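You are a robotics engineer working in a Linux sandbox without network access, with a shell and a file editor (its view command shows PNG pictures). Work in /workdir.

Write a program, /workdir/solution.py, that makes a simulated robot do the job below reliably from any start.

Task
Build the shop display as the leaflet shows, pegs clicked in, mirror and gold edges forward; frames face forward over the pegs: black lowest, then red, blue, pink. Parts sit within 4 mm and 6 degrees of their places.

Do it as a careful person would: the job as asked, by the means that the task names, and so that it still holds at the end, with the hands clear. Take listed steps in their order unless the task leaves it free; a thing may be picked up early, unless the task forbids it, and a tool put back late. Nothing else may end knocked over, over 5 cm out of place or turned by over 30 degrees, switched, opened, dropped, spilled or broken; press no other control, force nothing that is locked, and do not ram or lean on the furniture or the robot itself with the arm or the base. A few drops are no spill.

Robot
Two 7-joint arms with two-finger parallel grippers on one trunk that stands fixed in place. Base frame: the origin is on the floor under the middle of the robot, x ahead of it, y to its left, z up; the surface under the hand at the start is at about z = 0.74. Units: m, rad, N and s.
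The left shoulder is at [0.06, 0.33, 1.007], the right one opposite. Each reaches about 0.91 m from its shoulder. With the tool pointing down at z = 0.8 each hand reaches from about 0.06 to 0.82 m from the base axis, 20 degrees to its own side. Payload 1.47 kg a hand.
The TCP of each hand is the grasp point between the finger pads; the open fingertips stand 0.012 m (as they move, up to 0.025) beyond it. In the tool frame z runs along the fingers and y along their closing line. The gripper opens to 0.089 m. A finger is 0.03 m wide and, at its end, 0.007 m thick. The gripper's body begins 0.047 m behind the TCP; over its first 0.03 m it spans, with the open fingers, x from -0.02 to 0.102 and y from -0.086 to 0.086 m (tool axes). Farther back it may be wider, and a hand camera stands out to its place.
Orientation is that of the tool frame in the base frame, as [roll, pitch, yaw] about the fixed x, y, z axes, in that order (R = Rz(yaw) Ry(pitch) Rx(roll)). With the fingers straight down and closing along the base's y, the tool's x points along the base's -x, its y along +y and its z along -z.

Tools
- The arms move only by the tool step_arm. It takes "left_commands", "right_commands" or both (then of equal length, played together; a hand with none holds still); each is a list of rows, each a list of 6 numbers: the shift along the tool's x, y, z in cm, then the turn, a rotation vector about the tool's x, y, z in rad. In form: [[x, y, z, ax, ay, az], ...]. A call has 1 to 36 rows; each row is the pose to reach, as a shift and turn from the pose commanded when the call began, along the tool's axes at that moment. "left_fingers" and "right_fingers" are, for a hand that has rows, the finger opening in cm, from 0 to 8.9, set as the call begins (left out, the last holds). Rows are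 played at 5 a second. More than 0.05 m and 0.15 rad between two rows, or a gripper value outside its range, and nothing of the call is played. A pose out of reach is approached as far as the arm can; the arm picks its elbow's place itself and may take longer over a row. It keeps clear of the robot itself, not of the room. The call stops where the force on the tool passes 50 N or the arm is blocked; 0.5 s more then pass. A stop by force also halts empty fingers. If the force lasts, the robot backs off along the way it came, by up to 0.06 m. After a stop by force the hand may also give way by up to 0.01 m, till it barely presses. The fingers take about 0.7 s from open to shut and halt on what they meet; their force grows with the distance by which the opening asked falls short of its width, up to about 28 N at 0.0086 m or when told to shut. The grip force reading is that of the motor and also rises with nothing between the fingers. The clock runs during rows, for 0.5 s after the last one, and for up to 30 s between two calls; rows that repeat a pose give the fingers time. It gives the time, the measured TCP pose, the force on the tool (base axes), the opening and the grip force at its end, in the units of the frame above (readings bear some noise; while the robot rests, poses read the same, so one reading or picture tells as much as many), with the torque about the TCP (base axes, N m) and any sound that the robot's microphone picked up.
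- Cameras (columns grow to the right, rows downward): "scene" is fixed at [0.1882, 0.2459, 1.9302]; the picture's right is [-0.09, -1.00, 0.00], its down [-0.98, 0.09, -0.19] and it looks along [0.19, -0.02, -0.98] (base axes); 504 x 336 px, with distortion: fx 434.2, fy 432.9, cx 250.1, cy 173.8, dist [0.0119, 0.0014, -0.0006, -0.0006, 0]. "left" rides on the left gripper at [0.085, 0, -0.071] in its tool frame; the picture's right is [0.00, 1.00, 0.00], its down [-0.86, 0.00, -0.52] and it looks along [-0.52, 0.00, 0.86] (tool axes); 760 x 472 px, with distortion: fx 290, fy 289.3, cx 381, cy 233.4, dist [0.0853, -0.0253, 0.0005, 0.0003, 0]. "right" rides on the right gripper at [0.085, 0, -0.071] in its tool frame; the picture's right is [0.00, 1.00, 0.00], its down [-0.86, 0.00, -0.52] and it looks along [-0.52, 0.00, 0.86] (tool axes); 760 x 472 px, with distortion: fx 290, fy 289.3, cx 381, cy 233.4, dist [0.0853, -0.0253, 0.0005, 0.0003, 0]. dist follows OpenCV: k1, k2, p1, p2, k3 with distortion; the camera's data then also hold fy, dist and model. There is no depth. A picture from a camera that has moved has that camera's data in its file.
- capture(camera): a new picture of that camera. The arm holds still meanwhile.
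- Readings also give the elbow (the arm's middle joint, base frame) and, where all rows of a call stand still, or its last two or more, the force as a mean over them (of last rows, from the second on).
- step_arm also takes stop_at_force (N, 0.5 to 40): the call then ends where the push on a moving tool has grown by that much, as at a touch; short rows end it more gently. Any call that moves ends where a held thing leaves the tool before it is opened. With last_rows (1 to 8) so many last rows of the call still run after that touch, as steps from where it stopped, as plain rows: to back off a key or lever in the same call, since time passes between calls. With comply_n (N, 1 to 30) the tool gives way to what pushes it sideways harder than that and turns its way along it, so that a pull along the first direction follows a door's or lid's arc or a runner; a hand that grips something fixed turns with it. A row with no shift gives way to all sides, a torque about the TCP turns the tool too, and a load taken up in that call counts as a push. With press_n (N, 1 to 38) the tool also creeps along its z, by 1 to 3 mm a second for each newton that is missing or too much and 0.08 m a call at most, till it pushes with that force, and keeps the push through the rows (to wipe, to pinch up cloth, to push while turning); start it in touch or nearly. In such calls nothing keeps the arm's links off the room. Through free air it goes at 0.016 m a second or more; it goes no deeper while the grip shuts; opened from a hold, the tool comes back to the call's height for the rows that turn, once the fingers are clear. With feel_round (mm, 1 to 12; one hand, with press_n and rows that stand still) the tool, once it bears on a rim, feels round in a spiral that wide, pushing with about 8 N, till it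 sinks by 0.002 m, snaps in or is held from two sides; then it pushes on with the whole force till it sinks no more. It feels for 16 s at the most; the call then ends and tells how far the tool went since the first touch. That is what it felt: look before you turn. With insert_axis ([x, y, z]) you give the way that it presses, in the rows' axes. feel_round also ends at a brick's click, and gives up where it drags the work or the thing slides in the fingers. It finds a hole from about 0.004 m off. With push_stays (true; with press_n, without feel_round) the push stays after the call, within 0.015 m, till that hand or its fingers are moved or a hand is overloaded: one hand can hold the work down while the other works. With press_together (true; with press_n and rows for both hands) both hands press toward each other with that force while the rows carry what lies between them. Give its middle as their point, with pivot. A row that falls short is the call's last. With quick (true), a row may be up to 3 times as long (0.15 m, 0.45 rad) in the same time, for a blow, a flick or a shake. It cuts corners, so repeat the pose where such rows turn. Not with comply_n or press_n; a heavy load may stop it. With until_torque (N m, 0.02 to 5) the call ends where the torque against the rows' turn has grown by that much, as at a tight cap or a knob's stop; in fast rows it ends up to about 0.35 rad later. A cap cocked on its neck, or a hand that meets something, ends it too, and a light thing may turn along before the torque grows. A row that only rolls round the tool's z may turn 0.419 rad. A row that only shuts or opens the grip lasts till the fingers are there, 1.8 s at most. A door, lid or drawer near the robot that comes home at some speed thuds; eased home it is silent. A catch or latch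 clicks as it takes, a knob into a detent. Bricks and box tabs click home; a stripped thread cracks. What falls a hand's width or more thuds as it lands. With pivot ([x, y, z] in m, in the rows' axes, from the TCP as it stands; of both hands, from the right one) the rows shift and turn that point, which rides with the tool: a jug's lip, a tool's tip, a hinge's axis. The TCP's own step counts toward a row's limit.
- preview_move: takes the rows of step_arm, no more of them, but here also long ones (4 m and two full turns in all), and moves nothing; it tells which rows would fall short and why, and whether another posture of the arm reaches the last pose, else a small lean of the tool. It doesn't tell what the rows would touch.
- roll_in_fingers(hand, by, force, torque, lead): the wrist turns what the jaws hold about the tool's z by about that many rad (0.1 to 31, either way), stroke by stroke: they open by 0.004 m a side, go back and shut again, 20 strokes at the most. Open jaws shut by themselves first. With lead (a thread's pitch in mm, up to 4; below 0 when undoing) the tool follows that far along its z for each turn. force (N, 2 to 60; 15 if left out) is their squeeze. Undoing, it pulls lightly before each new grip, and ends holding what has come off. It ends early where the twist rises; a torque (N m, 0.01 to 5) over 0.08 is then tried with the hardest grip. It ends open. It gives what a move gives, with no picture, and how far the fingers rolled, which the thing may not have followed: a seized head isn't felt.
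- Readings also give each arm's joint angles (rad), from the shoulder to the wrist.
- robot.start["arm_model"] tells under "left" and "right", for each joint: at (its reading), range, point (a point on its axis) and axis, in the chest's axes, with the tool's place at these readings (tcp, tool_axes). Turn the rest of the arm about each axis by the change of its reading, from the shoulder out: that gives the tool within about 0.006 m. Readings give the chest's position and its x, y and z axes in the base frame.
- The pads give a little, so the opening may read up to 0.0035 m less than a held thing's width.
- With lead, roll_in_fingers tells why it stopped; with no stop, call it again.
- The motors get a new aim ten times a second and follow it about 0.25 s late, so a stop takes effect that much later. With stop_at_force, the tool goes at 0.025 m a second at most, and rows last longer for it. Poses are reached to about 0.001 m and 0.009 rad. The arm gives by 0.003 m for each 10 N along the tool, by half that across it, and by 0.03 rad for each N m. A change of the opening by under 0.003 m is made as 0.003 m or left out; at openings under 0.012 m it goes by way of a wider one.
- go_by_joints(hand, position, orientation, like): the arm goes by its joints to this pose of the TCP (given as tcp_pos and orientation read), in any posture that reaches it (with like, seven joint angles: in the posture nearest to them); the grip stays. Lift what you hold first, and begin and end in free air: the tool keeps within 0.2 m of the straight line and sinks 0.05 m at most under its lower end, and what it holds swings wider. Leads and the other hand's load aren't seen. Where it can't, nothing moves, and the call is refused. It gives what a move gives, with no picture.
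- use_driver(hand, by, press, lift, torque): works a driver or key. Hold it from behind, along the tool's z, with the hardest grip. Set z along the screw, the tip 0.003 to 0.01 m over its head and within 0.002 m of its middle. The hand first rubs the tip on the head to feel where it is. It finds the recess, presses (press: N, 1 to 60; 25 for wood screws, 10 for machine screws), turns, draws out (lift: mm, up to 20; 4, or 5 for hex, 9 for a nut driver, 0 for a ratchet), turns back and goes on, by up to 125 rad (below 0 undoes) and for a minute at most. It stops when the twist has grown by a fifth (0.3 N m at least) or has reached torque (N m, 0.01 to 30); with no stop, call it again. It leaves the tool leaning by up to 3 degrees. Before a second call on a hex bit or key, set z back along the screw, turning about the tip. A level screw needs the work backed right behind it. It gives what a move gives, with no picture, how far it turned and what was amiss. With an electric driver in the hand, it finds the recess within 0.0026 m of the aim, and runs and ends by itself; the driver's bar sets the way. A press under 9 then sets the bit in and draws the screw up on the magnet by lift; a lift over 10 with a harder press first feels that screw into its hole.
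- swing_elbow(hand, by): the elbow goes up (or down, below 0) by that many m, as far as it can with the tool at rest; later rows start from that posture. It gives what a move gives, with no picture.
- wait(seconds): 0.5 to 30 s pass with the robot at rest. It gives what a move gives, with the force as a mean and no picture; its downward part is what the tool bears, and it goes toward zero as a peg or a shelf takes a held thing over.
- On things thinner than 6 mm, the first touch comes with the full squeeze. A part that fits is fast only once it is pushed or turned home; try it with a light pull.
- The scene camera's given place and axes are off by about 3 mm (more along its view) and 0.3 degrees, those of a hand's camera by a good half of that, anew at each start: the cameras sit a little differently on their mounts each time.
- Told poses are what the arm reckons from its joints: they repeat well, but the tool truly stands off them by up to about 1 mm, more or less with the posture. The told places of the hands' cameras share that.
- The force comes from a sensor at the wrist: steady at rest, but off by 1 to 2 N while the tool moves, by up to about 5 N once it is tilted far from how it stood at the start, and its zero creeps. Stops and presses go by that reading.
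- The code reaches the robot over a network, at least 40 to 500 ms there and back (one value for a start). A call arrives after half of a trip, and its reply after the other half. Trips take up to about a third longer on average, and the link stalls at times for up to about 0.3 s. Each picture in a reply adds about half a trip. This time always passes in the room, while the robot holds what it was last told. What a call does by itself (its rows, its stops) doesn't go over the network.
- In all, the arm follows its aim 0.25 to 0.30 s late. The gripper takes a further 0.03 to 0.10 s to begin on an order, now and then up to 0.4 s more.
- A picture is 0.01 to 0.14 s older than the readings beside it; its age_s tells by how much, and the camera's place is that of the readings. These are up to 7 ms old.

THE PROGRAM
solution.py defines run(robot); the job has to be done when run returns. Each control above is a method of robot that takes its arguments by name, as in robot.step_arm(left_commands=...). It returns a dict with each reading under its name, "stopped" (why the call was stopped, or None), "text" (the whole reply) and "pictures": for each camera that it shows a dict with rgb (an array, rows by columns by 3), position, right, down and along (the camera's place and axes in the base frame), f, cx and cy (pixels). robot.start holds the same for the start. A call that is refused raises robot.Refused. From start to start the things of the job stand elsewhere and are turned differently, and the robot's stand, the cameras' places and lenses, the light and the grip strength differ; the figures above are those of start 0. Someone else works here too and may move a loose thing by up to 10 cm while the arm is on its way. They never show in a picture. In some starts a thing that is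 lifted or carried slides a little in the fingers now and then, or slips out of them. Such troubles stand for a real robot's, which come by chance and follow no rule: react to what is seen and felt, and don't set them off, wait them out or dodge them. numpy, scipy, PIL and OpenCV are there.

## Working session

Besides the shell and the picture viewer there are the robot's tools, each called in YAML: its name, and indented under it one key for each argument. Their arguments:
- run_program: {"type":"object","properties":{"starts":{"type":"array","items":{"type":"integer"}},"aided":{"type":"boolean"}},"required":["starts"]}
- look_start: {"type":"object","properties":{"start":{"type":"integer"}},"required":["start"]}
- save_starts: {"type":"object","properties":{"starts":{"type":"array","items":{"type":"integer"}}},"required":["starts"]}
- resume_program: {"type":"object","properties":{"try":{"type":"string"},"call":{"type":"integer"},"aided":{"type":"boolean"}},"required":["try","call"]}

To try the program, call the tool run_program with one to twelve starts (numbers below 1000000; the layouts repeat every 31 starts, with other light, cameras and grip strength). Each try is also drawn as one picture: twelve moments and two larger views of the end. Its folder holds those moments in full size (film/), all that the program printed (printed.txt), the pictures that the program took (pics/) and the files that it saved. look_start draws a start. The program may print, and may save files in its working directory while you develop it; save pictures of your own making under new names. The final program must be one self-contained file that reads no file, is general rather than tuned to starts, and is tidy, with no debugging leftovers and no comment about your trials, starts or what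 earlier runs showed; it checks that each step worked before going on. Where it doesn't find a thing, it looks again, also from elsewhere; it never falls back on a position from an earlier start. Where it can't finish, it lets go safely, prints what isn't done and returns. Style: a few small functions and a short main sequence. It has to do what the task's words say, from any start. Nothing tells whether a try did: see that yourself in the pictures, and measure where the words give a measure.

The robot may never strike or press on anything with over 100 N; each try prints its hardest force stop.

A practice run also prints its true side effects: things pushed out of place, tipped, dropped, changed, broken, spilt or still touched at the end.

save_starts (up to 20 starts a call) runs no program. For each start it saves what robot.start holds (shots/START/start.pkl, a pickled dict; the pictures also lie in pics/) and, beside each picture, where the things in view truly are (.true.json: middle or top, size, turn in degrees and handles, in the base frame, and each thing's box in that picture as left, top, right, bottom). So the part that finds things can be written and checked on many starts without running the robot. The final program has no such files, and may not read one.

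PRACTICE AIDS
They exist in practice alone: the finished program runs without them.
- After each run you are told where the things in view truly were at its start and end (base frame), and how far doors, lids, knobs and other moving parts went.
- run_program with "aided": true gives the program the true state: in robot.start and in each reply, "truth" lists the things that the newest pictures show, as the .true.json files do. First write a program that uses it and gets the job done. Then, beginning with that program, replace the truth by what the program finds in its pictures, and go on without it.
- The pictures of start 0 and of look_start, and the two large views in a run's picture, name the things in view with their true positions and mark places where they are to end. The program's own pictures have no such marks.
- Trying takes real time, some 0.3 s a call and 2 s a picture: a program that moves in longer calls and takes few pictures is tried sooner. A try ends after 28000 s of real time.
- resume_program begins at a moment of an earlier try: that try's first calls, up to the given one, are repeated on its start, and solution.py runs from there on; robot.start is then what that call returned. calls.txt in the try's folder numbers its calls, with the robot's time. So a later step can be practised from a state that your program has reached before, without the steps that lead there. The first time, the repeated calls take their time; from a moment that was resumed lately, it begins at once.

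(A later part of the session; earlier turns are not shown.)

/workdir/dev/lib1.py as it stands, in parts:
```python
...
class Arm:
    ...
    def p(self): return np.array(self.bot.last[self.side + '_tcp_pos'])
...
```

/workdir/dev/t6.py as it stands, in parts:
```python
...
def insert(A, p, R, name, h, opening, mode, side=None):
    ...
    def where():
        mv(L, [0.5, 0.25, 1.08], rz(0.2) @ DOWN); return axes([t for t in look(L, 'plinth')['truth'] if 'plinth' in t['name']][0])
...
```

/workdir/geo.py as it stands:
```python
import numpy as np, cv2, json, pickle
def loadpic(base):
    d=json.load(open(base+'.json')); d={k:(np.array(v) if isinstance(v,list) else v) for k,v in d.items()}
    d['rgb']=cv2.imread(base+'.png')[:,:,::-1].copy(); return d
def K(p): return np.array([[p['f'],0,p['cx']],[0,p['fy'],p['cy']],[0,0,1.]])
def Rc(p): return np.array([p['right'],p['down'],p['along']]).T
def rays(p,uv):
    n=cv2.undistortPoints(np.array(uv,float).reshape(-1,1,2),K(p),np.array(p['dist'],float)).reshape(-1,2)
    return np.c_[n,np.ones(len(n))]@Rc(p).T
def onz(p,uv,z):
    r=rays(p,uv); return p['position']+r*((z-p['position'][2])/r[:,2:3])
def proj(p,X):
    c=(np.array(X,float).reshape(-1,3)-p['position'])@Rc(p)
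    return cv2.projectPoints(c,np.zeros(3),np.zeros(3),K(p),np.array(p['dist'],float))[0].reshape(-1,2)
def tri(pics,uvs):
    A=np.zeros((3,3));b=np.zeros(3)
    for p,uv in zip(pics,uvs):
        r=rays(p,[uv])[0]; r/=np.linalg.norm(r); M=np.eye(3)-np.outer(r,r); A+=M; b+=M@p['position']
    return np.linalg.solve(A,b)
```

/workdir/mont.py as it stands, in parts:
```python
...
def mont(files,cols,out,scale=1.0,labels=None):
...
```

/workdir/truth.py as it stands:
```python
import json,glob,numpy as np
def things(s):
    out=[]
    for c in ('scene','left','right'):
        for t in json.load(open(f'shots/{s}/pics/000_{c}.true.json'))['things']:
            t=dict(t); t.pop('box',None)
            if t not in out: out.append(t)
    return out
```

View /workdir/view/a.png

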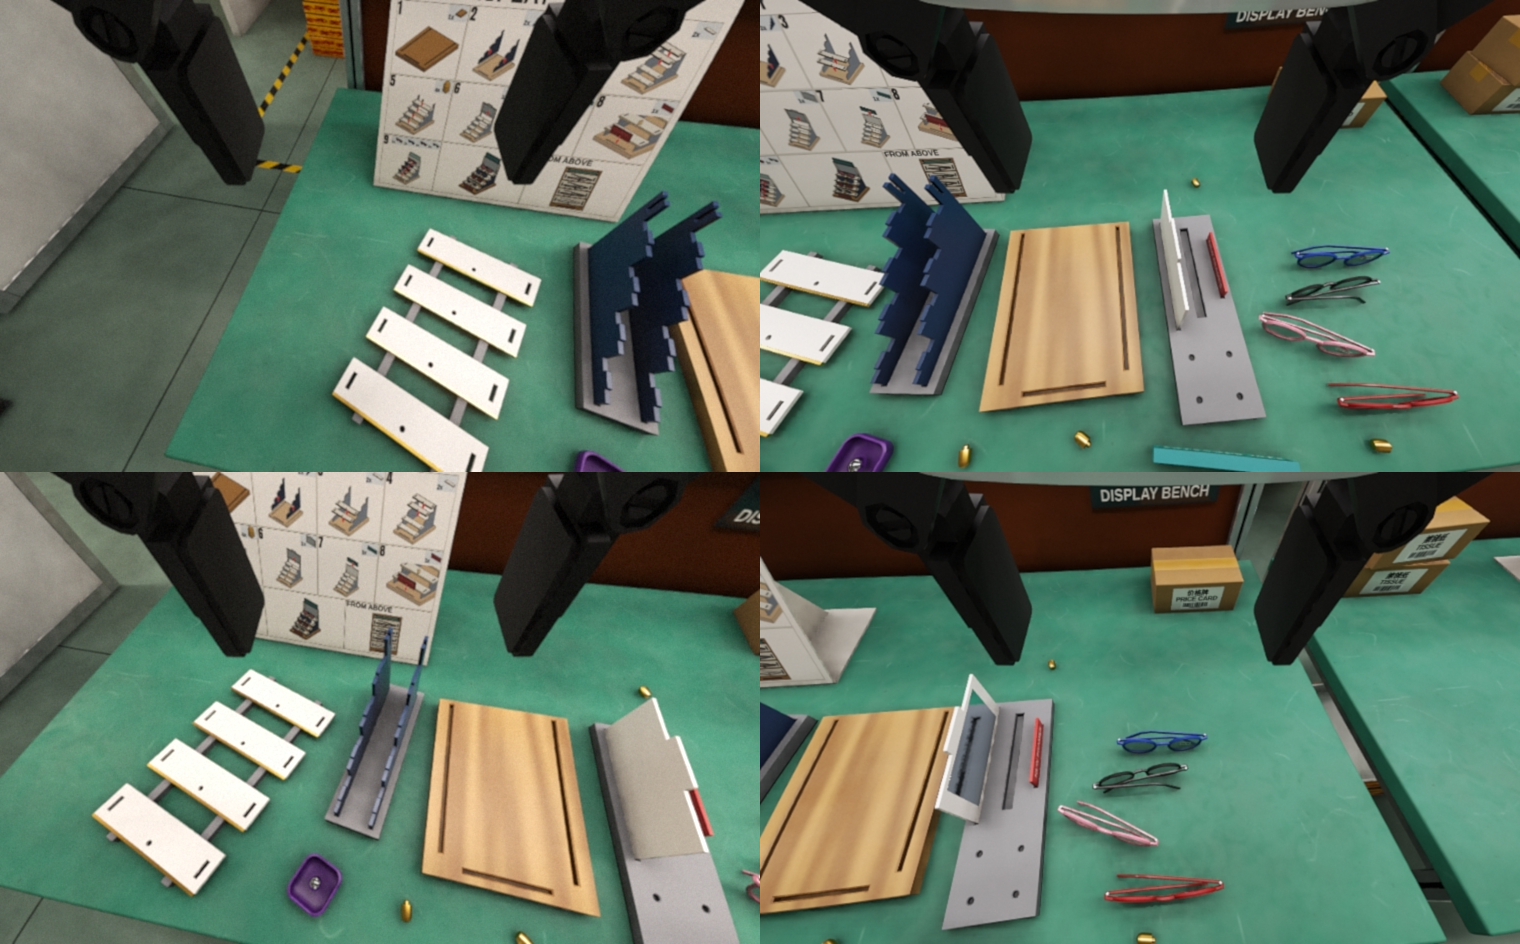

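View /workdir/view/b.png

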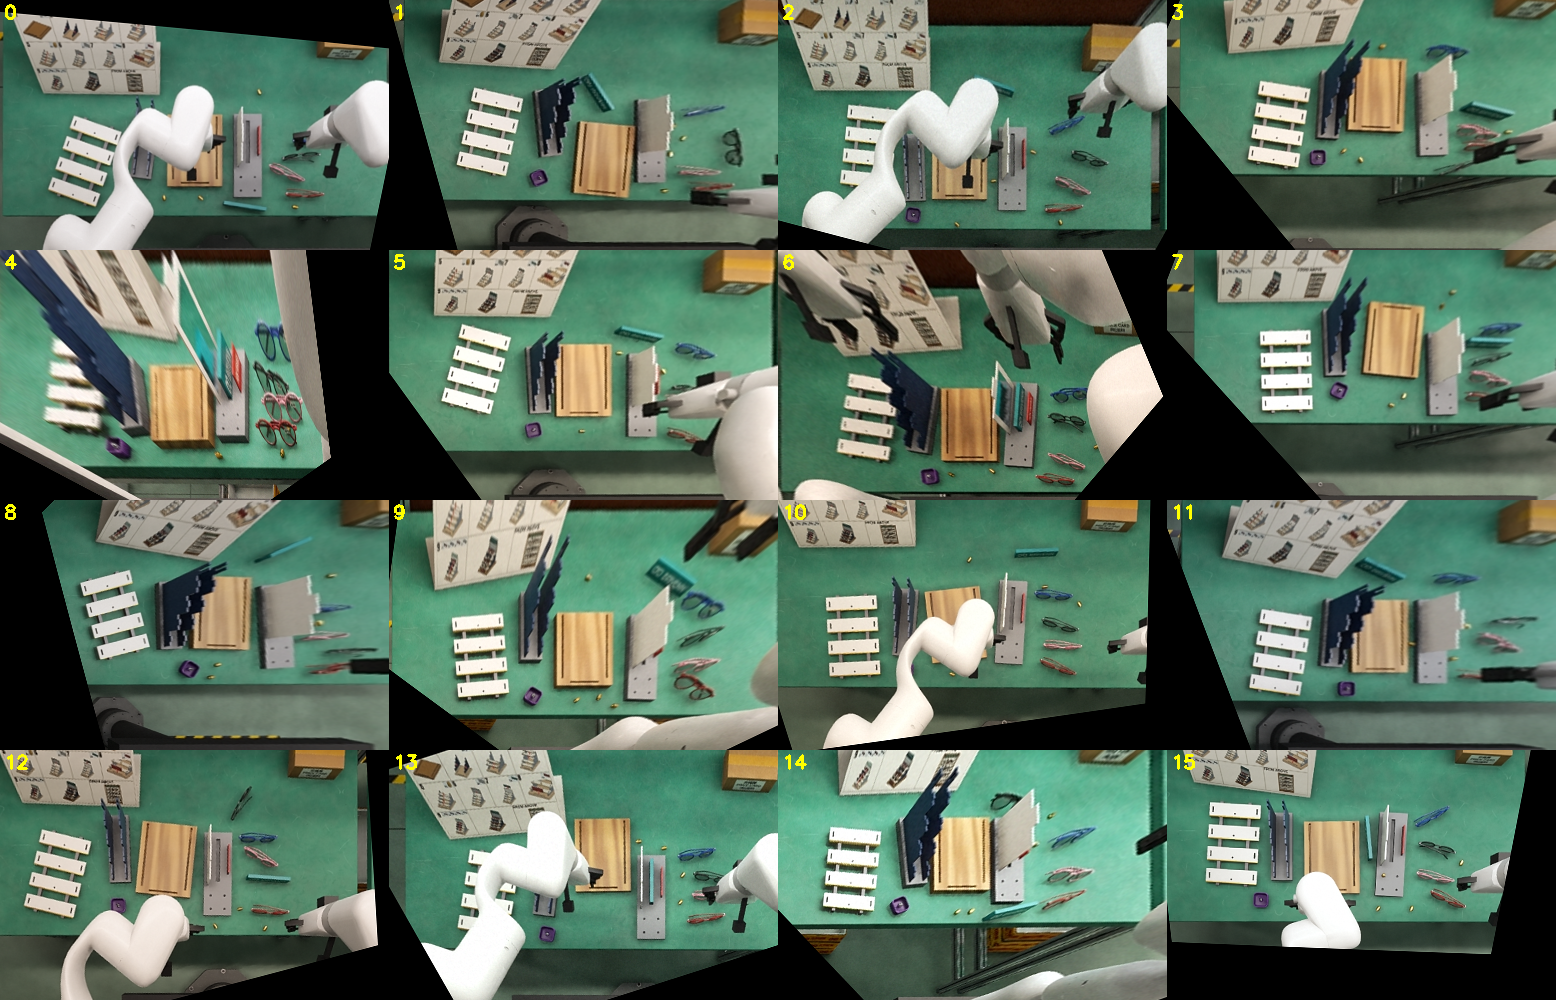

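```bash
cd /workdir && sed -n 1,200p dev/t6.py | cut -c1-230 | sed -n 36,140p; ls runs/005_start6/pics | head -80 | tr '\n' ' '
```

```text
def survey(b):
    for x, yl, yr in [(0.56, 0.2, -0.32), (0.56, 0.55, -0.02), (0.44, 0.68, 0.1), (0.44, 0.36, -0.17)]:
        both(b, [x, yl, 1.1], [x, yr, 1.1]); b.left.look(); b.right.look()
    both(b, [0.35, 0.5, 1.12], [0.35, -0.4, 1.12])
def over(A, p, R, fingers=None):
    s = np.array([0.06, 0.33 if A.side == 'left' else -0.33]); d = p[:2] - s
    jump(A, [*(s + d * min(1, 0.58 / np.linalg.norm(d))), 1.05], R)
def pick(A, tip, R, w, opening, name, back=0.05):
    p = tip - R[:, 2] * tipz(w)
    over(A, p, R); mv(A, p - R[:, 2] * (back + 0.06), R, fingers=opening); look(A, name)
    mv(A, p - R[:, 2] * back, R); look(A, name); mv(A, p, R, 'at', step=0.015); grip(A, 0.0); look(A, name)
    return p

def feel(A, p, **kw):
    t = A.bot.last['clock']; r = A.step([[0.0] * 6] * 5, **kw); log('feel', kw, round(r['clock'] - t, 1), np.round((A.p - p) * 1000, 1), A.force, [n[:110] for n in notes(r)])
def settle(A, p, R):
    for k in range(3):
        e = p - A.p; mv(A, A.ap + e, Rot.from_matrix(R @ A.R.T).as_matrix() @ A.aR, 'fix'); log('   ->', np.round((A.p - p) * 1000, 1), np.round(Rot.from_matrix(A.R @ R.T).as_rotvec() * 1000))
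def pressdrag(b, name, at, force, tilt, w, dist):
    A = b.left; t = max(find(b, name), key=lambda t: t['centre'][0]); c, a, n = axes(t); tip = c + n * at + UP * t['size'][2] / 2
    out = np.array([tip[0] - 0.06, tip[1] - 0.33, 0]); out /= np.linalg.norm(out)
    R = tool(out * math.sin(tilt) - UP * math.cos(tilt), np.cross(UP, out), -out)
    p = tip - R[:, 2] * tipz(w) + UP * 0.015 * math.sin(tilt) + out * 0.015 * math.cos(tilt) * (tilt > 0)
    over(A, p, R); mv(A, p + UP * 0.06, R, fingers=w); look(A, name); mv(A, p + UP * 0.006, R); mv(A, p - UP * 0.006, R, 'touch', step=0.002, stop_at_force=3); look(A, name)
    for f in force:
        if tilt:
            q = A.ap * [1, 1, 0] + UP * (p[2] - f * 0.0002); mv(A, q, R, 'load'); mv(A, q - n * dist, R, 'drag', step=0.004)
        else:
            r = A.step(A.rows(A.ap - n * dist, R, 0.004), press_n=f); log('drag', f, A.p - p, A.force, notes(r))
        look(A, name)
    mv(A, A.p + UP * 0.06, R); look(A, name)
def hook(b, tilt, dist):
    A = b.left; c, a, n = axes(find(b, 'plinth')[0]); w = 0.07
    R = tool(n * math.sin(tilt) - UP * math.cos(tilt), a, -n); p = c + n * 0.145 + UP * 0.005 - R[:, 2] * tipz(w)
    over(A, p, R); mv(A, p + UP * 0.06 - n * 0.02, R, fingers=w); look(A, 'plinth'); mv(A, p, R, 'hook', step=0.02); look(A, 'plinth')
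    for k in range(1, 5): mv(A, p - n * dist * k / 4, R, 'pull', step=0.006); look(A, 'plinth')
    mv(A, A.ap + UP * 0.06 + n * 0.005, R); look(A, 'plinth')
def frames(b, grasps):
    t = min(find(b, 'frame'), key=lambda t: abs(t['centre'][0] - 0.5) + abs(t['yaw'] + 90) * 0.002); A = b.right
    for u, v, tilt, h, w in grasps:
        c, a, n = axes(t); c = c + a * u + n * v; c[2] = 0.74 + h
        R = tool(-UP * math.cos(tilt) - a * math.sin(tilt), n, -a if not tilt else UP)
        log('GRASP', u, v, tilt, h, t['centre'], t['yaw'])
        near = lambda r: min((x for x in r['truth'] if 'frame' in x['name']), key=lambda x: np.linalg.norm(np.array(x['centre']) - t['centre']))
        def see(tag):
            x = near(A.bot.call('capture', camera='right')); log(tag, np.round(R.T @ (np.array(x['centre']) - A.p) * 1000, 1), x['centre'], x['yaw'], x['tilt']); return x
        p = c - R[:, 2] * tipz(w)
        over(A, p, R); mv(A, p + UP * 0.08, R, fingers=w + 0.012); mv(A, p + UP * 0.03, R); mv(A, p, R, step=0.01); see('open'); grip(A, 0); see('shut')
        mv(A, p + UP * 0.06, R); see('up'); mv(A, p + UP * 0.001, R, step=0.015); grip(A, A.width + 0.012); see('let'); mv(A, p + UP * 0.07, R); t = see('end')
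        mv(A, [*p[:2], 1.02], R)
def peg(b, how):
    L, A = b.left, b.right
    t = min(find(b, 'peg'), key=lambda t: t['centre'][1]); c, a, n = axes(t)
    R = tool(-UP, n, a); c[2] = 0.742
    p = pick(A, c - a * 0.0155, R, 0.013, 0.03, 'peg', 0.03); mv(A, [*p[:2], 1.05], R)
    m = np.array([0.42, 0.0, 1.05]); RR = tool([0, 1, -1], [1, 0, 0], UP); RL = tool([0, -1, -1], [1, 0, 0], -UP)
    jump(A, m - RR[:, 2] * (tipz(0.013) - 0.0045) - RR[:, 0] * 0.015, RR)
    jump(L, m - RL[:, 2] * 0.09, RL); mv(L, m - RL[:, 2] * 0.05, RL, fingers=0.025); look(L, 'peg')
    mv(L, m - RL[:, 2] * (tipz(0.013) + 0.002), RL, 'take', step=0.008); grip(L, 0); grip(A, 0.03)
    mv(L, m - RL[:, 2] * 0.06, RL); look(L, 'peg')
    s = sorted(find(b, 'shelf'), key=lambda t: t['centre'][0])[1]; c, a, n = axes(s); h = c - n * 0.011; h[2] = 0.757
    R = rz(1.2) @ DOWN; over(L, h, R); mv(L, h + UP * 0.06, R); mv(L, h + UP * (tipz(0.013) + 0.018), R); look(L, 'peg')
    mv(L, h + UP * 0.025, R, 'down', step=0.002, stop_at_force=10); look(L, 'peg')
    if how == 0:
        for f in (15, 25, 38): feel(L, h, press_n=f); feel(L, h, press_n=f); look(L, 'peg')
    elif how == 1:
        feel(L, h, press_n=38, feel_round=2); look(L, 'peg')
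    else:
        for k in range(7): mv(L, L.ap - UP * 0.002, R, 'push', step=0.001)
        look(L, 'peg'); mv(L, L.p.copy(), R)
    mv(L, L.p + UP * 0.002, R, 'pull', step=0.001); look(L, 'peg')
    grip(L, 0.025); mv(L, h + UP * 0.05, R); grip(L, 0); look(L, 'peg')
    for k in range(8): mv(L, h + UP * (0.040 - 0.002 * k), R, 'press', step=0.002)
    mv(L, h + UP * 0.07, R); look(L, 'peg')
    jump(L, *cam_pose(h, 0.17, 1.0, 0.5)); look(L, 'peg')
def insert(A, p, R, name, h, opening, mode, side=None):
    s = np.zeros(3) if side is None else side
    over(A, p, R); mv(A, p + UP * (h + 0.07) + s, R); look(A, name); mv(A, p + UP * h + s, R, step=0.02)
    if side is not None: mv(A, p + UP * h, R, 'slide', step=0.002)
    settle(A, p + UP * h, R); look(A, name)
    if mode == 0: mv(A, p - UP * 0.004, R, 'insert', step=0.002, stop_at_force=20)
    elif mode == 1: mv(A, p - UP * 0.003, R, 'comply', step=0.002, comply_n=2)
    else: mv(A, p - UP * 0.004, R, 'insert', step=0.002, stop_at_force=5)
    look(A, name)
    if A.p[2] > p[2] + 0.002:
        feel(A, p, press_n=12, feel_round=3); look(A, name)
    grip(A, opening); mv(A, A.p + UP * 0.08, R); r = look(A, name); mv(A, p * [1, 1, 0] + UP * 1.06, R)
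    return r
def build(b, mode, leaflet=False):
    L = b.left
    def where():
        mv(L, [0.5, 0.25, 1.08], rz(0.2) @ DOWN); return axes([t for t in look(L, 'plinth')['truth'] if 'plinth' in t['name']][0])
    c0, ay, ax = axes(find(b, 'plinth')[0])
    for t, s in zip(sorted(find(b, 'side'), key=lambda t: t['centre'][1]), (1, -1)):
        c, a, n = axes(t); R = tool(-UP, n, -a)
        p = pick(L, c + a * 0.018 + UP * 0.0, R, 0.005, 0.02, 'side'); mv(L, [*p[:2], 1.04], R)
        insert(L, c0 + ax * 0.028 + ay * s * 0.078 + UP * (p[2] - 0.75 + 0.004), tool(-UP, ay, -ax), 'side', 0.016, 0.02, mode); c0, ay, ax = where()
    if leaflet:
        m, n = np.array([0.713, 0.323, 0.776]), np.array([0.873, 0.105, -0.476]); R = tool(n, np.cross(UP, n), -UP); up = -R[:, 0]
        mv(L, [0.55, 0.32, 1.05], R, fingers=0.089)
        for d, k in ((0.05, 0.07), (0.028, 0.075), (0.028, 0.062)): mv(L, m - n * d + up * k, R, step=0.02); look(L)
        mv(L, [0.55, 0.32, 1.05], R)
        return
    for k, t in enumerate(sorted(find(b, 'shelf'), key=lambda t: t['centre'][0])):
        c, a, n = axes(t); R = tool(-UP, n, a)
000_left.json 000_left.png 000_right.json 000_right.png 000_scene.json 000_scene.png 003_left.json 003_left.png 008_left.json 008_left.png 013_left.json 013_left.png 017_left.json 017_left.png 022_left.json 022_left.png 027_left.json 027_left.png 032_left.json 032_left.png 036_left.json 036_left.png 041_left.json 041_left.png 046_left.json 046_left.png 052_right.json 052_right.png 055_right.json 055_right.png 060_right.json 060_right.png 065_right.json 065_right.png 070_right.json 070_right.png 075_right.json 075_right.png 080_right.json 080_right.png 
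```

```bash
cd /workdir && python3 -c "
from truth import *
import collections
Z=collections.defaultdict(set)
for s in range(31):
    for t in things(s): Z[t['name']].add((t['centre'][2],tuple(t['size'])))
for k,v in Z.items(): print(k,sorted(v))
for t in things(6): print(t)
"
```

```text
display plinth [(0.75, (0.196, 0.256, 0.02))]
stepped side panel [(0.819, (0.222, 0.005, 0.15))]
display shelf [(0.754, (0.18, 0.048, 0.005))]
display frame [(0.763, (0.137, 0.013, 0.047))]
mirror panel [(0.8, (0.18, 0.004, 0.112))]
header sign [(0.76, (0.15, 0.012, 0.04)), (0.766, (0.15, 0.012, 0.04))]
name plate [(0.763, (0.1, 0.004, 0.034))]
nose peg [(0.746, (0.013, 0.013, 0.021)), (0.762, (0.013, 0.013, 0.021))]
{'name': 'display plinth', 'centre': [0.413, 0.2, 0.75], 'size': [0.196, 0.256, 0.02], 'yaw': -90.0, 'tilt': 0, 'foot_top_z': [0.74, 0.76]}
{'name': 'stepped side panel', 'centre': [0.441, 0.393, 0.819], 'size': [0.222, 0.005, 0.15], 'yaw': -9.0, 'tilt': 0, 'foot_top_z': [0.744, 0.894]}
{'name': 'stepped side panel', 'centre': [0.433, 0.346, 0.819], 'size': [0.222, 0.005, 0.15], 'yaw': -9.0, 'tilt': 0, 'foot_top_z': [0.744, 0.894]}
{'name': 'display shelf', 'centre': [0.325, 0.578, 0.754], 'size': [0.18, 0.048, 0.005], 'yaw': -99.0, 'tilt': 0, 'foot_top_z': [0.752, 0.757]}
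{'name': 'display frame', 'centre': [0.427, -0.15, 0.763], 'size': [0.137, 0.013, 0.047], 'yaw': 81.0, 'tilt': 0, 'foot_top_z': [0.74, 0.787]}
{'name': 'display shelf', 'centre': [0.402, 0.565, 0.754], 'size': [0.18, 0.048, 0.005], 'yaw': -99.0, 'tilt': 0, 'foot_top_z': [0.752, 0.757]}
{'name': 'display frame', 'centre': [0.215, -0.109, 0.763], 'size': [0.137, 0.013, 0.047], 'yaw': -96.0, 'tilt': 0, 'foot_top_z': [0.74, 0.787]}
{'name': 'display shelf', 'centre': [0.479, 0.553, 0.754], 'size': [0.18, 0.048, 0.005], 'yaw': -99.0, 'tilt': 0, 'foot_top_z': [0.752, 0.757]}
{'name': 'display frame', 'centre': [0.517, -0.16, 0.763], 'size': [0.137, 0.013, 0.047], 'yaw': -81.0, 'tilt': 0, 'foot_top_z': [0.74, 0.787]}
{'name': 'display shelf', 'centre': [0.556, 0.54, 0.754], 'size': [0.18, 0.048, 0.005], 'yaw': -99.0, 'tilt': 0, 'foot_top_z': [0.752, 0.757]}
{'name': 'display frame', 'centre': [0.278, -0.149, 0.763], 'size': [0.137, 0.013, 0.047], 'yaw': -109.0, 'tilt': 0, 'foot_top_z': [0.74, 0.787]}
{'name': 'mirror panel', 'centre': [0.469, 0.053, 0.8], 'size': [0.18, 0.004, 0.112], 'yaw': -4.0, 'tilt': 0, 'foot_top_z': [0.744, 0.856]}
{'name': 'header sign', 'centre': [0.466, 0.017, 0.766], 'size': [0.15, 0.012, 0.04], 'yaw': -4.0, 'tilt': 0, 'foot_top_z': [0.746, 0.786]}
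{'name': 'name plate', 'centre': [0.464, -0.019, 0.763], 'size': [0.1, 0.004, 0.034], 'yaw': -4.0, 'tilt': 0, 'foot_top_z': [0.746, 0.78]}
{'name': 'nose peg', 'centre': [0.342, -0.249, 0.746], 'size': [0.013, 0.013, 0.021], 'yaw': 117.0, 'tilt': 90, 'foot_top_z': [0.74, 0.753]}
{'name': 'nose peg', 'centre': [0.24, 0.274, 0.746], 'size': [0.013, 0.013, 0.021], 'yaw': 63.0, 'tilt': 90, 'foot_top_z': [0.74, 0.753]}
```

```bash
cd /workdir && python3 -c "
from geo import *; from mont import mont; import glob
f=sorted(glob.glob('runs/005_start6/pics/*_[lr]*.png'))[2:]
mont([cv2.imread(x)[::-1,::-1].copy() for x in f[4:]],4,'view/a.png',0.52,[x[-13:-4] for x in f[4:]])
"; grep -n -i "frame\|peg" runs/005_start6/printed.txt | head
```

```text
(no output)
```

View /workdir/view/a.png

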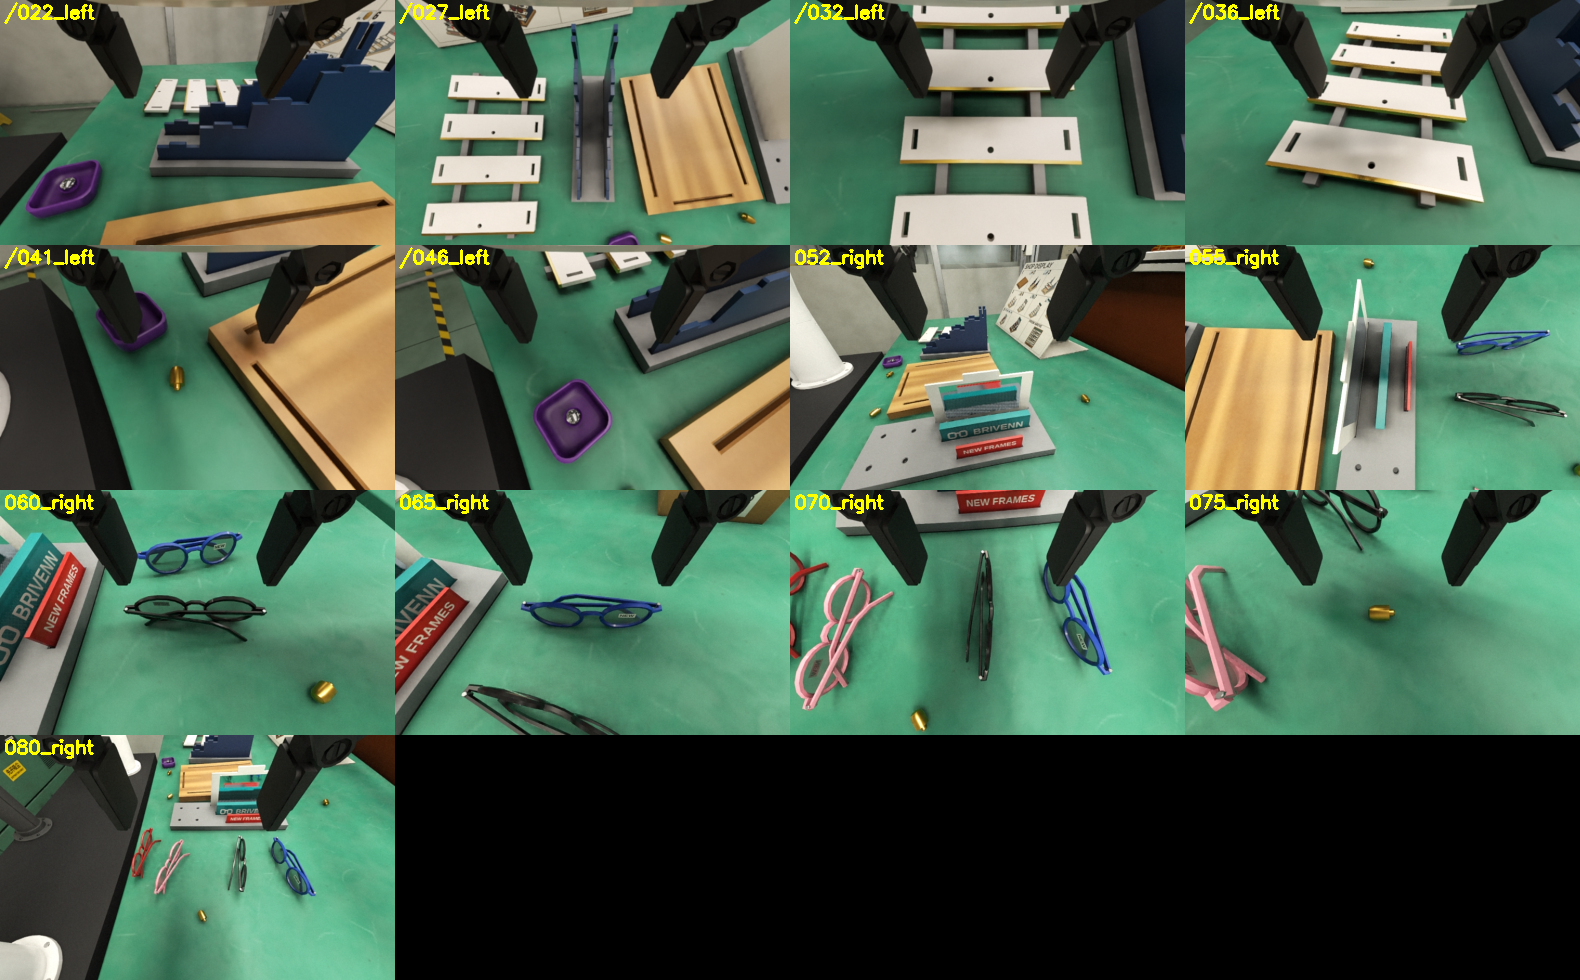

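```bash
cd /workdir && python3 -c "
from geo import *; from mont import mont; import glob
def crop(f,x0,y0,w,h,s):
    im=cv2.imread('runs/005_start6/pics/'+f+'.png')[::-1,::-1]
    return cv2.resize(im[y0:y0+h,x0:x0+w].copy(),None,fx=s,fy=s,interpolation=cv2.INTER_CUBIC)
mont([crop('065_right',230,180,300,120,2.5),crop('060_right',230,190,300,120,2.5),np.rot90(crop('070_right',0,130,150,300,2.5)).copy(),np.rot90(crop('070_right',300,100,150,300,2.5)).copy(),crop('075_right',330,200,100,60,7),crop('075_right',60,0,250,190,2.5)],2,'view/a.png')
"
```

```text
(no output)
```

View /workdir/view/a.png

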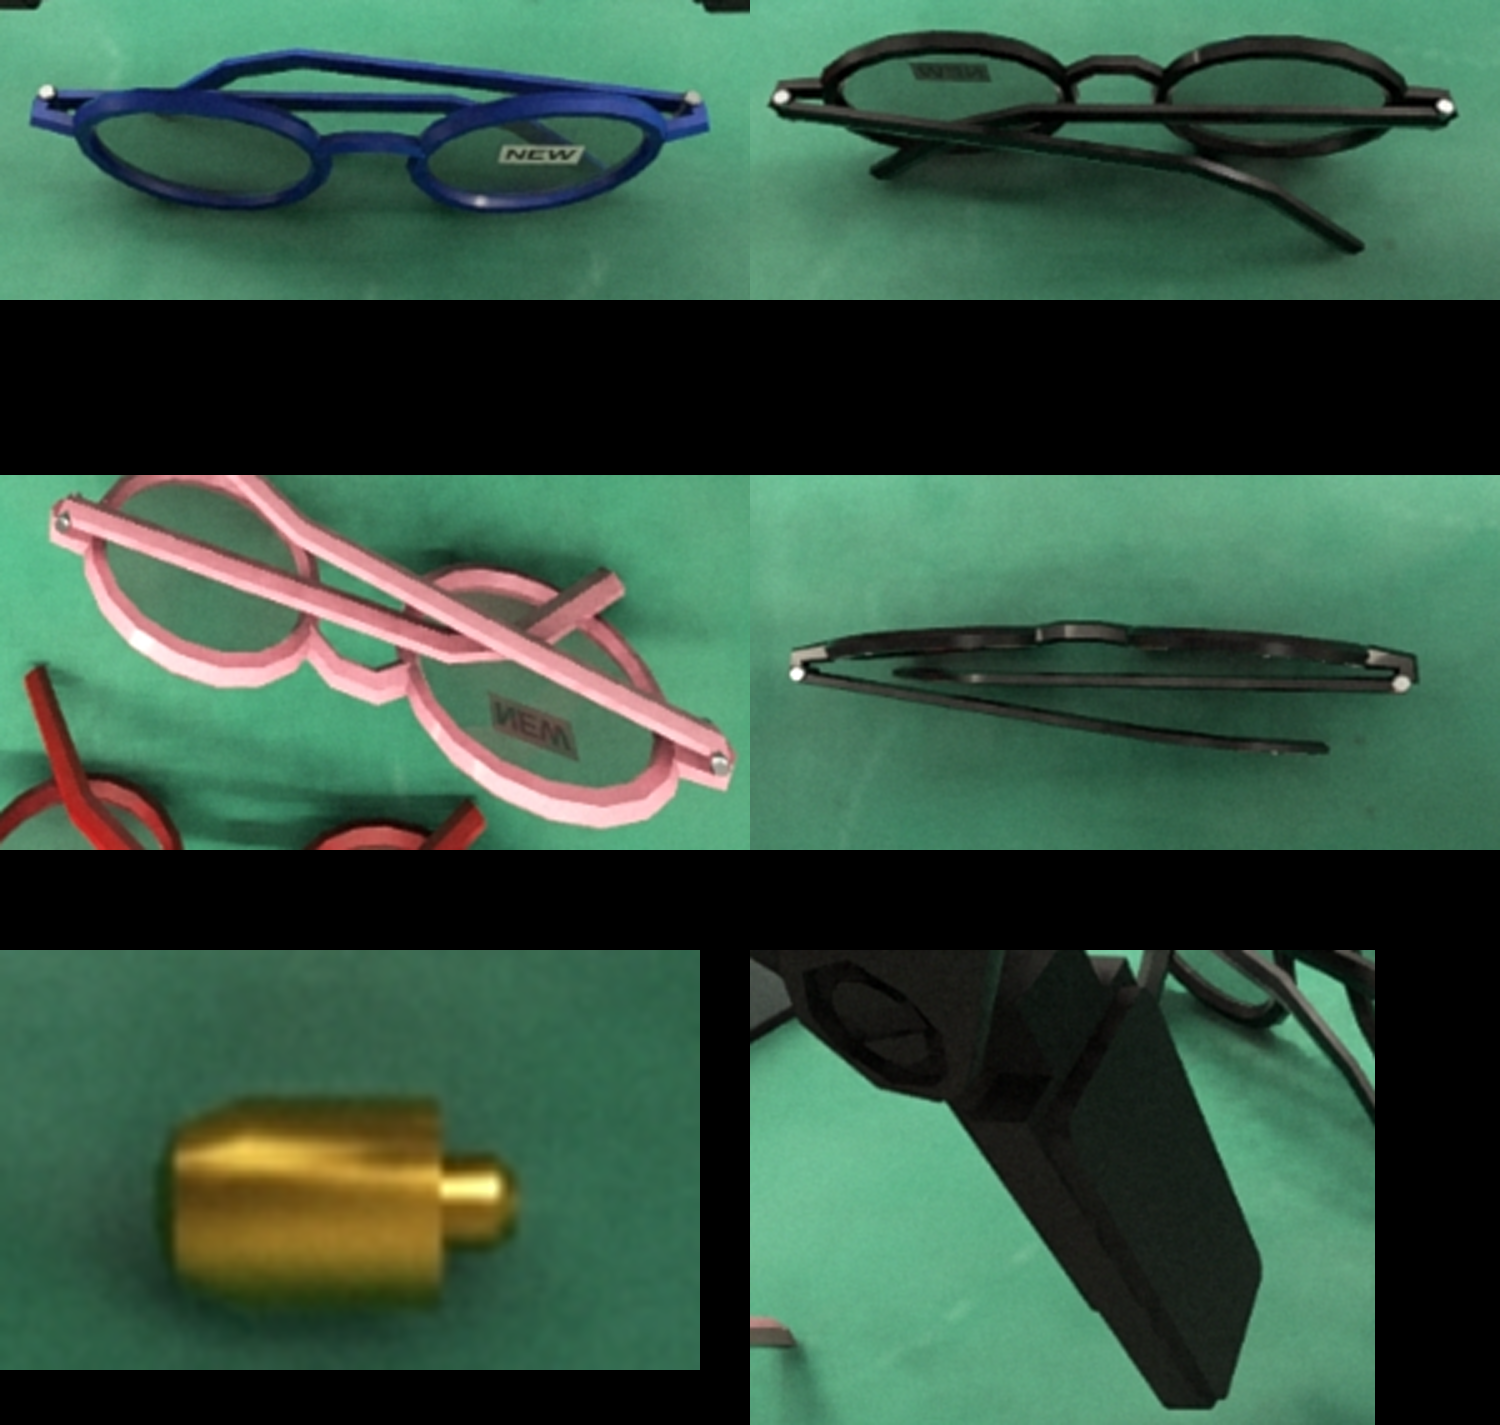

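```bash
mkdir -p /workdir/src && cd /workdir && cat > src/a_geometry.py <<'EOF'
"""Builds the shop display of the leaflet from the parts on the bench.

Every part, rack and gripper is a set of painted boxes. The same boxes serve to find a part in the
pictures, to measure its pose, and to keep the arms clear. Poses are 4 x 4 matrices; shapes are in mm.
"""
import itertools
import math
from dataclasses import dataclass, field, replace

import cv2
import numpy as np
from scipy.spatial.transform import Rotation

MM = 0.001
TABLE = 0.74
X, Y, Z = np.eye(3)
RANDOM = np.random.default_rng(0)


# ---------------------------------------------------------------- poses and boxes

def pose(at=(0, 0, 0), turn=(0, 0, 0)):
    at, turn = np.broadcast_arrays(np.array(at, float), np.array(turn, float))
    result = np.zeros(at.shape[:-1] + (4, 4))
    result[..., :3, :3] = Rotation.from_rotvec(turn.reshape(-1, 3).copy()).as_matrix().reshape(at.shape + (3,))
    result[..., :3, 3], result[..., 3, 3] = at, 1
    return result


def pose_of(x, y, z, at):
    result = np.eye(4)
    result[:3] = np.transpose([x, y, z, at])
    return result


def turn_about(point, turn):
    return pose(point) @ pose(turn=turn) @ pose(-np.asarray(point))


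def turn_of(poses):
    return Rotation.from_matrix(poses[..., :3, :3]).as_rotvec()


def place(poses, points):
    """Points of a body in the outer frame, for one pose or many."""
    if np.ndim(points) == 1:
        return poses[..., :3, :3] @ points + poses[..., :3, 3]
    return points @ poses[..., :3, :3].swapaxes(-1, -2) + poses[..., None, :3, 3]


def length(vectors):
    return np.linalg.norm(vectors, axis=-1)


def unit(vectors):
    return vectors / (length(vectors)[..., None] + 1e-12)


inverse = np.linalg.inv
BOX = np.dtype([('pose', float, (4, 4)), ('half', float, 3), ('paint', 'U8')])
SIGNS = np.array(list(itertools.product((-1, 1), repeat=3)))


def box(paint, *spans):
    """A box from its spans along x, y and z; a single number stands for a span about zero."""
    ends = np.array([span if np.ndim(span) else (-span, span) for span in spans]) * MM
    return np.array([(pose(ends.mean(1)), np.ptp(ends, axis=1) / 2, paint)], BOX)


def wire(paint, points, deep, wide):
    """Bars from point to point, so deep along y and so wide across."""
    bars = []
    for a, b in zip(np.array(points[:-1]), np.array(points[1:])):
        along = unit(b - a)
        across = unit(np.cross(along, Y))
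        bars.append((pose_of(along, np.cross(across, along), across, (a + b) / 2 * MM),
                     np.array([length(b - a), deep, wide]) / 2 * MM, paint))
    return np.array(bars, BOX)


def cylinder(paint, radius, span, sides=8):
    half = math.pi / sides
    slab = box(paint, radius * math.cos(half), radius * math.sin(half), span)
    return moved(slab, pose(turn=np.outer(np.arange(sides // 2) * 2 * half, Z))).ravel()


def moved(boxes, poses):
    result = np.broadcast_to(boxes, poses.shape[:-2] + boxes.shape[-1:]).copy()
    result['pose'] = poses[..., None, :, :] @ boxes['pose']
    return result


def joined(groups):
    return np.concatenate([np.zeros(0, BOX), *groups])


def corners(boxes):
    return place(boxes['pose'], SIGNS * boxes['half'][..., None, :])


def cast(origin, rays, boxes):
    """For each ray: how far along it the first box is met, which box that is, and its normal there."""
    axes, half = boxes['pose'][:, :3, :3], boxes['half'].T[..., None].astype('f4')
    start = np.einsum('mi,mij->jm', origin - boxes['pose'][:, :3, 3], axes)[..., None].astype('f4')
    ways = (axes.transpose(2, 0, 1) @ rays.T + 1e-9).astype('f4')
    middle, spread = -start / ways, half / np.abs(ways)
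    enters, leaves = middle - spread, (middle + spread).min(0)
    enter = enters.max(0)
    enter[(enter > leaves) | (enter < 0)] = np.inf
    first, each = enter.argmin(0), np.arange(len(rays))
    normals = axes[first, :, enters[:, first, each].argmax(0)]
    return enter[first, each], first, -normals * np.sign((normals * rays).sum(1))[:, None]


def clearance(bodies, obstacles, enough=0.03):
    """For each row of boxes, its gap to the obstacles (below zero where they overlap)."""
    centres, axes = obstacles['pose'][:, :3, 3], obstacles['pose'][:, :3, :3]
    points = bodies['pose'][..., :3, 3]
    local = points.reshape(-1, 3) @ axes - np.einsum('mi,mij->mj', centres, axes)[:, None]
    rough = (np.abs(local) - obstacles['half'][:, None]).max(2) - length(bodies['half']).ravel()
    other, own = np.nonzero(rough < enough)
    gaps = np.full(bodies.size, enough)
    for chunk in range(0, len(own), 20000):
        pairs = slice(chunk, chunk + 20000)
        a, b = bodies.ravel()[own[pairs]], obstacles[other[pairs]]
        u, v = a['pose'][:, :3, :3], b['pose'][:, :3, :3]
        rows_u, rows_v = u.swapaxes(1, 2), v.swapaxes(1, 2)
        lines = np.concatenate([rows_u, rows_v, unit(np.cross(rows_u[:, :, None], rows_v[:, None]).reshape(-1, 9, 3))], 1)
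        apart = np.abs(lines @ (a['pose'][:, :3, 3:] - b['pose'][:, :3, 3:]))
        apart -= np.abs(lines @ u) @ a['half'][..., None] + np.abs(lines @ v) @ b['half'][..., None]
        np.minimum.at(gaps, own[pairs], np.where(length(lines) > 0.5, apart[..., 0], -1).max(1))
    return gaps.reshape(bodies.shape).min(-1)


class Shape:
    """Boxes, with points along their edges that the pictures are compared with."""

    def __init__(self, *groups):
        self.boxes = joined(groups)
        self.corners = corners(self.boxes).reshape(-1, 3)
        self.centre = (self.corners.min(0) + self.corners.max(0)) / 2
        self.size = length(np.ptp(self.corners, axis=0))
        edges = []
        for frame, half, paint in self.boxes:
            for axis in np.flatnonzero(half > 1.9 * MM):
                count = math.ceil(math.sqrt(half[axis] / self.size * 250))
                along = np.outer((np.arange(count) + 0.5) / count * 2 - 1, frame[:3, axis] * half[axis])
                for signs in SIGNS[SIGNS[:, axis] > 0] * (np.arange(3) != axis):
                    inward = -frame[:3, :3] @ (signs * np.minimum(half, self.size / 30))
                    edges += [(point, frame[:3, axis], frame[:3, :3] @ signs, inward, paint)
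                              for point in place(frame, signs * half) + along]
        edges = np.array(edges, [(name, float, 3) for name in ('at', 'along', 'out', 'in')] + [('paint', 'U8')])
        local = place(inverse(self.boxes['pose']), edges['at'] + 0.2 * MM * edges['out'])
        self.edges = RANDOM.permutation(edges[~(np.abs(local) < self.boxes['half'][:, None]).all(2).any(0)])


# ---------------------------------------------------------------- the parts
# Axes as in the finished display: x to the viewer's right, y to the back, z up, from the middle of the foot.

def side_panel():
    treads = [box('navy', 2.5, (50 * k - 111, 50 * k - 61), (0, 34 + 28 * k)) for k in range(4)]
    tabs = [box('navy', 2.5, (50 * k - 96, 50 * k - 76), (34 + 28 * k, 39 + 28 * k)) for k in range(4)]
    prongs = [box('navy', 2.5, span, (126, 150)) for span in ((89, 97.5), (102.5, 111))]
    return Shape(*treads, *tabs, box('navy', 2.5, (89, 111), (0, 126)), *prongs)


def spectacles(paint):
    angles = np.linspace(0, 2 * math.pi, 13)
    rim = np.c_[34.5 + 24.7 * np.cos(angles), -1.4 + 1.9 * np.cos(angles), 23.3 + 21.5 * np.sin(angles)]
    fronts = [wire(paint, points * [side, 1, 1], 4, 3.6) for side in (-1, 1)
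              for points in (rim, np.array([(0, -4.2, 35), (11, -3.3, 31)]), np.array([(56, 0.4, 37), (68, 2, 37)]))]
    inner = [(-65, 5, 37), (15, 5.9, 36), (28, 5.9, 28), (48, 5.9, 2)]
    outer = [(65, 5, 37), (-15, 18, 36), (-28, 19.8, 28), (-52, 22.5, 2)]
    return Shape(*fronts, wire(paint, inner, 2.6, 4.5), wire(paint, outer, 2.6, 4.5))


PLINTH = Shape(box('wood', 98, 128, (0, 20)), box('shade', 50.3, (-118.3, -113.7), (20, 20.1)),
               *(box('shade', (x - 2.8, x + 2.8), (-102.3, 120.3), (20, 20.1)) for x in (-78, 78)))
PANEL = side_panel()
SHELF = Shape(box('white', 90, (-22.5, 24), (0, 5)), box('gold', 90, (-24, -22.5), (0, 5)),
              box('shade', 2.7, (-13.7, -8.3), (-0.1, 5.1)),
              *(box('shade', (x - 2.9, x + 2.9), 10.4, (-0.1, 5.1)) for x in (-78, 78)))
PEG = Shape(cylinder('gold', 3.1, (0, 5)), cylinder('gold', 6.7, (5, 17.5)), cylinder('gold', 5.5, (17, 21)))
MIRROR = Shape(box('white', 90, 2, (0, 100)), box('white', 30, 2, (100, 112)), box('glass', 71, (-2.1, -2), (16, 94)))
HEADER = Shape(box('teal', 75, 6, (0, 40)))
PLATE = Shape(box('red', 50, 2, (0, 34)))
FRAMES = {paint: spectacles(paint) for paint in ('black', 'red', 'blue', 'pink')}

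RAILS = Shape(*(box('grey', (x - 6, x + 6), 150, (0, 12)) for x in (-50, 50)))
PANEL_RACK = Shape(box('grey', 37, 120, (0, 17)))
MIRROR_RACK = Shape(box('grey', (-200, 100), (-87, 13), (0, 17)))
DISH = Shape(box('purple', 28, 28, (0, 15)))
LEAFLET = Shape(moved(box('white', 212, (0, 4), (0, 300)), pose(turn=-0.496 * X)))
CARTON = Shape(box('card', 80, 55, (0, 90)))
EOF
cat > dv.py <<'EOF'
# dev helpers: load the source parts as one module, truth poses, overlays
import glob, numpy as np, cv2, math, types, sys
def load(upto='z'):
    m = types.ModuleType('sol'); sys.modules['sol'] = m
    for f in sorted(glob.glob('/workdir/src/*.py')):
        if f.split('/')[-1][0] <= upto: exec(compile(open(f).read(), f, 'exec'), m.__dict__)
    return m
def true_pose(S, t):
    n = t['name']; yaw = math.radians(t['yaw']); c = np.array(t['centre'], float)
    for key, shape, off in (('plinth', S.PLINTH, 0), ('side', S.PANEL, -math.pi / 2), ('shelf', S.SHELF, 0), ('mirror', S.MIRROR, 0), ('header', S.HEADER, 0), ('plate', S.PLATE, 0)):
        if key in n:
            T = S.pose(turn=[0, 0, yaw + off]); T[:3, 3] = c - T[:3, :3] @ shape.centre
            T[2, 3] = t['foot_top_z'][0]
            return key, shape, T
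    if 'frame' in n: return 'frame', S.FRAMES['blue'], S.pose([c[0], c[1], t['foot_top_z'][0]], [0, 0, yaw])
    if 'peg' in n:
        T = S.pose(turn=[0, 0, yaw]) @ S.pose(turn=[0, math.radians(t['tilt']), 0]); T[:3, 3] = c + [0, 0, 0.0005] - T[:3, :3] @ S.PEG.centre
        return 'peg', S.PEG, T
EOF
cat > /tmp/o.py <<'EOF'
import sys; sys.path.insert(0,'/workdir')
from dv import *; from geo import *; from truth import things; from data import survey; from mont import mont
S=load('a')
for k in 'PLINTH PANEL SHELF PEG MIRROR HEADER PLATE'.split(): print(k,len(getattr(S,k).edges))
print(len(S.FRAMES['red'].edges))
def draw(p,items,sc=2):
    im=cv2.resize(p['rgb'][:,:,::-1].copy(),None,fx=sc,fy=sc,interpolation=cv2.INTER_CUBIC)
    for shape,T in items:
        P=S.place(T,shape.edges['at']); c=(P-p['position'])@Rc(p); ok=(c[:,2]>0.02)&(np.hypot(c[:,0],c[:,1])<1.5*c[:,2])
        if not ok.any(): continue
        for u in proj(p,P[ok]): cv2.circle(im,tuple(np.round((u+0.5)*sc-0.5).astype(int)),1,(0,255,255),-1)
    return im[::-1,::-1].copy()
T=[true_pose(S,t) for t in things(6)]
it=[(s,t) for k,s,t in T]
mont([draw(loadpic('runs/005_start6/pics/'+f),it,2)[200:800,300:1100] for f in('065_right','060_right','070_right','022_left')],2,'view/a.png')
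EOF
python3 /tmp/o.py
```

```text
PLINTH 154
PANEL 432
SHELF 192
PEG 560
MIRROR 158
HEADER 84
PLATE 84
748
```

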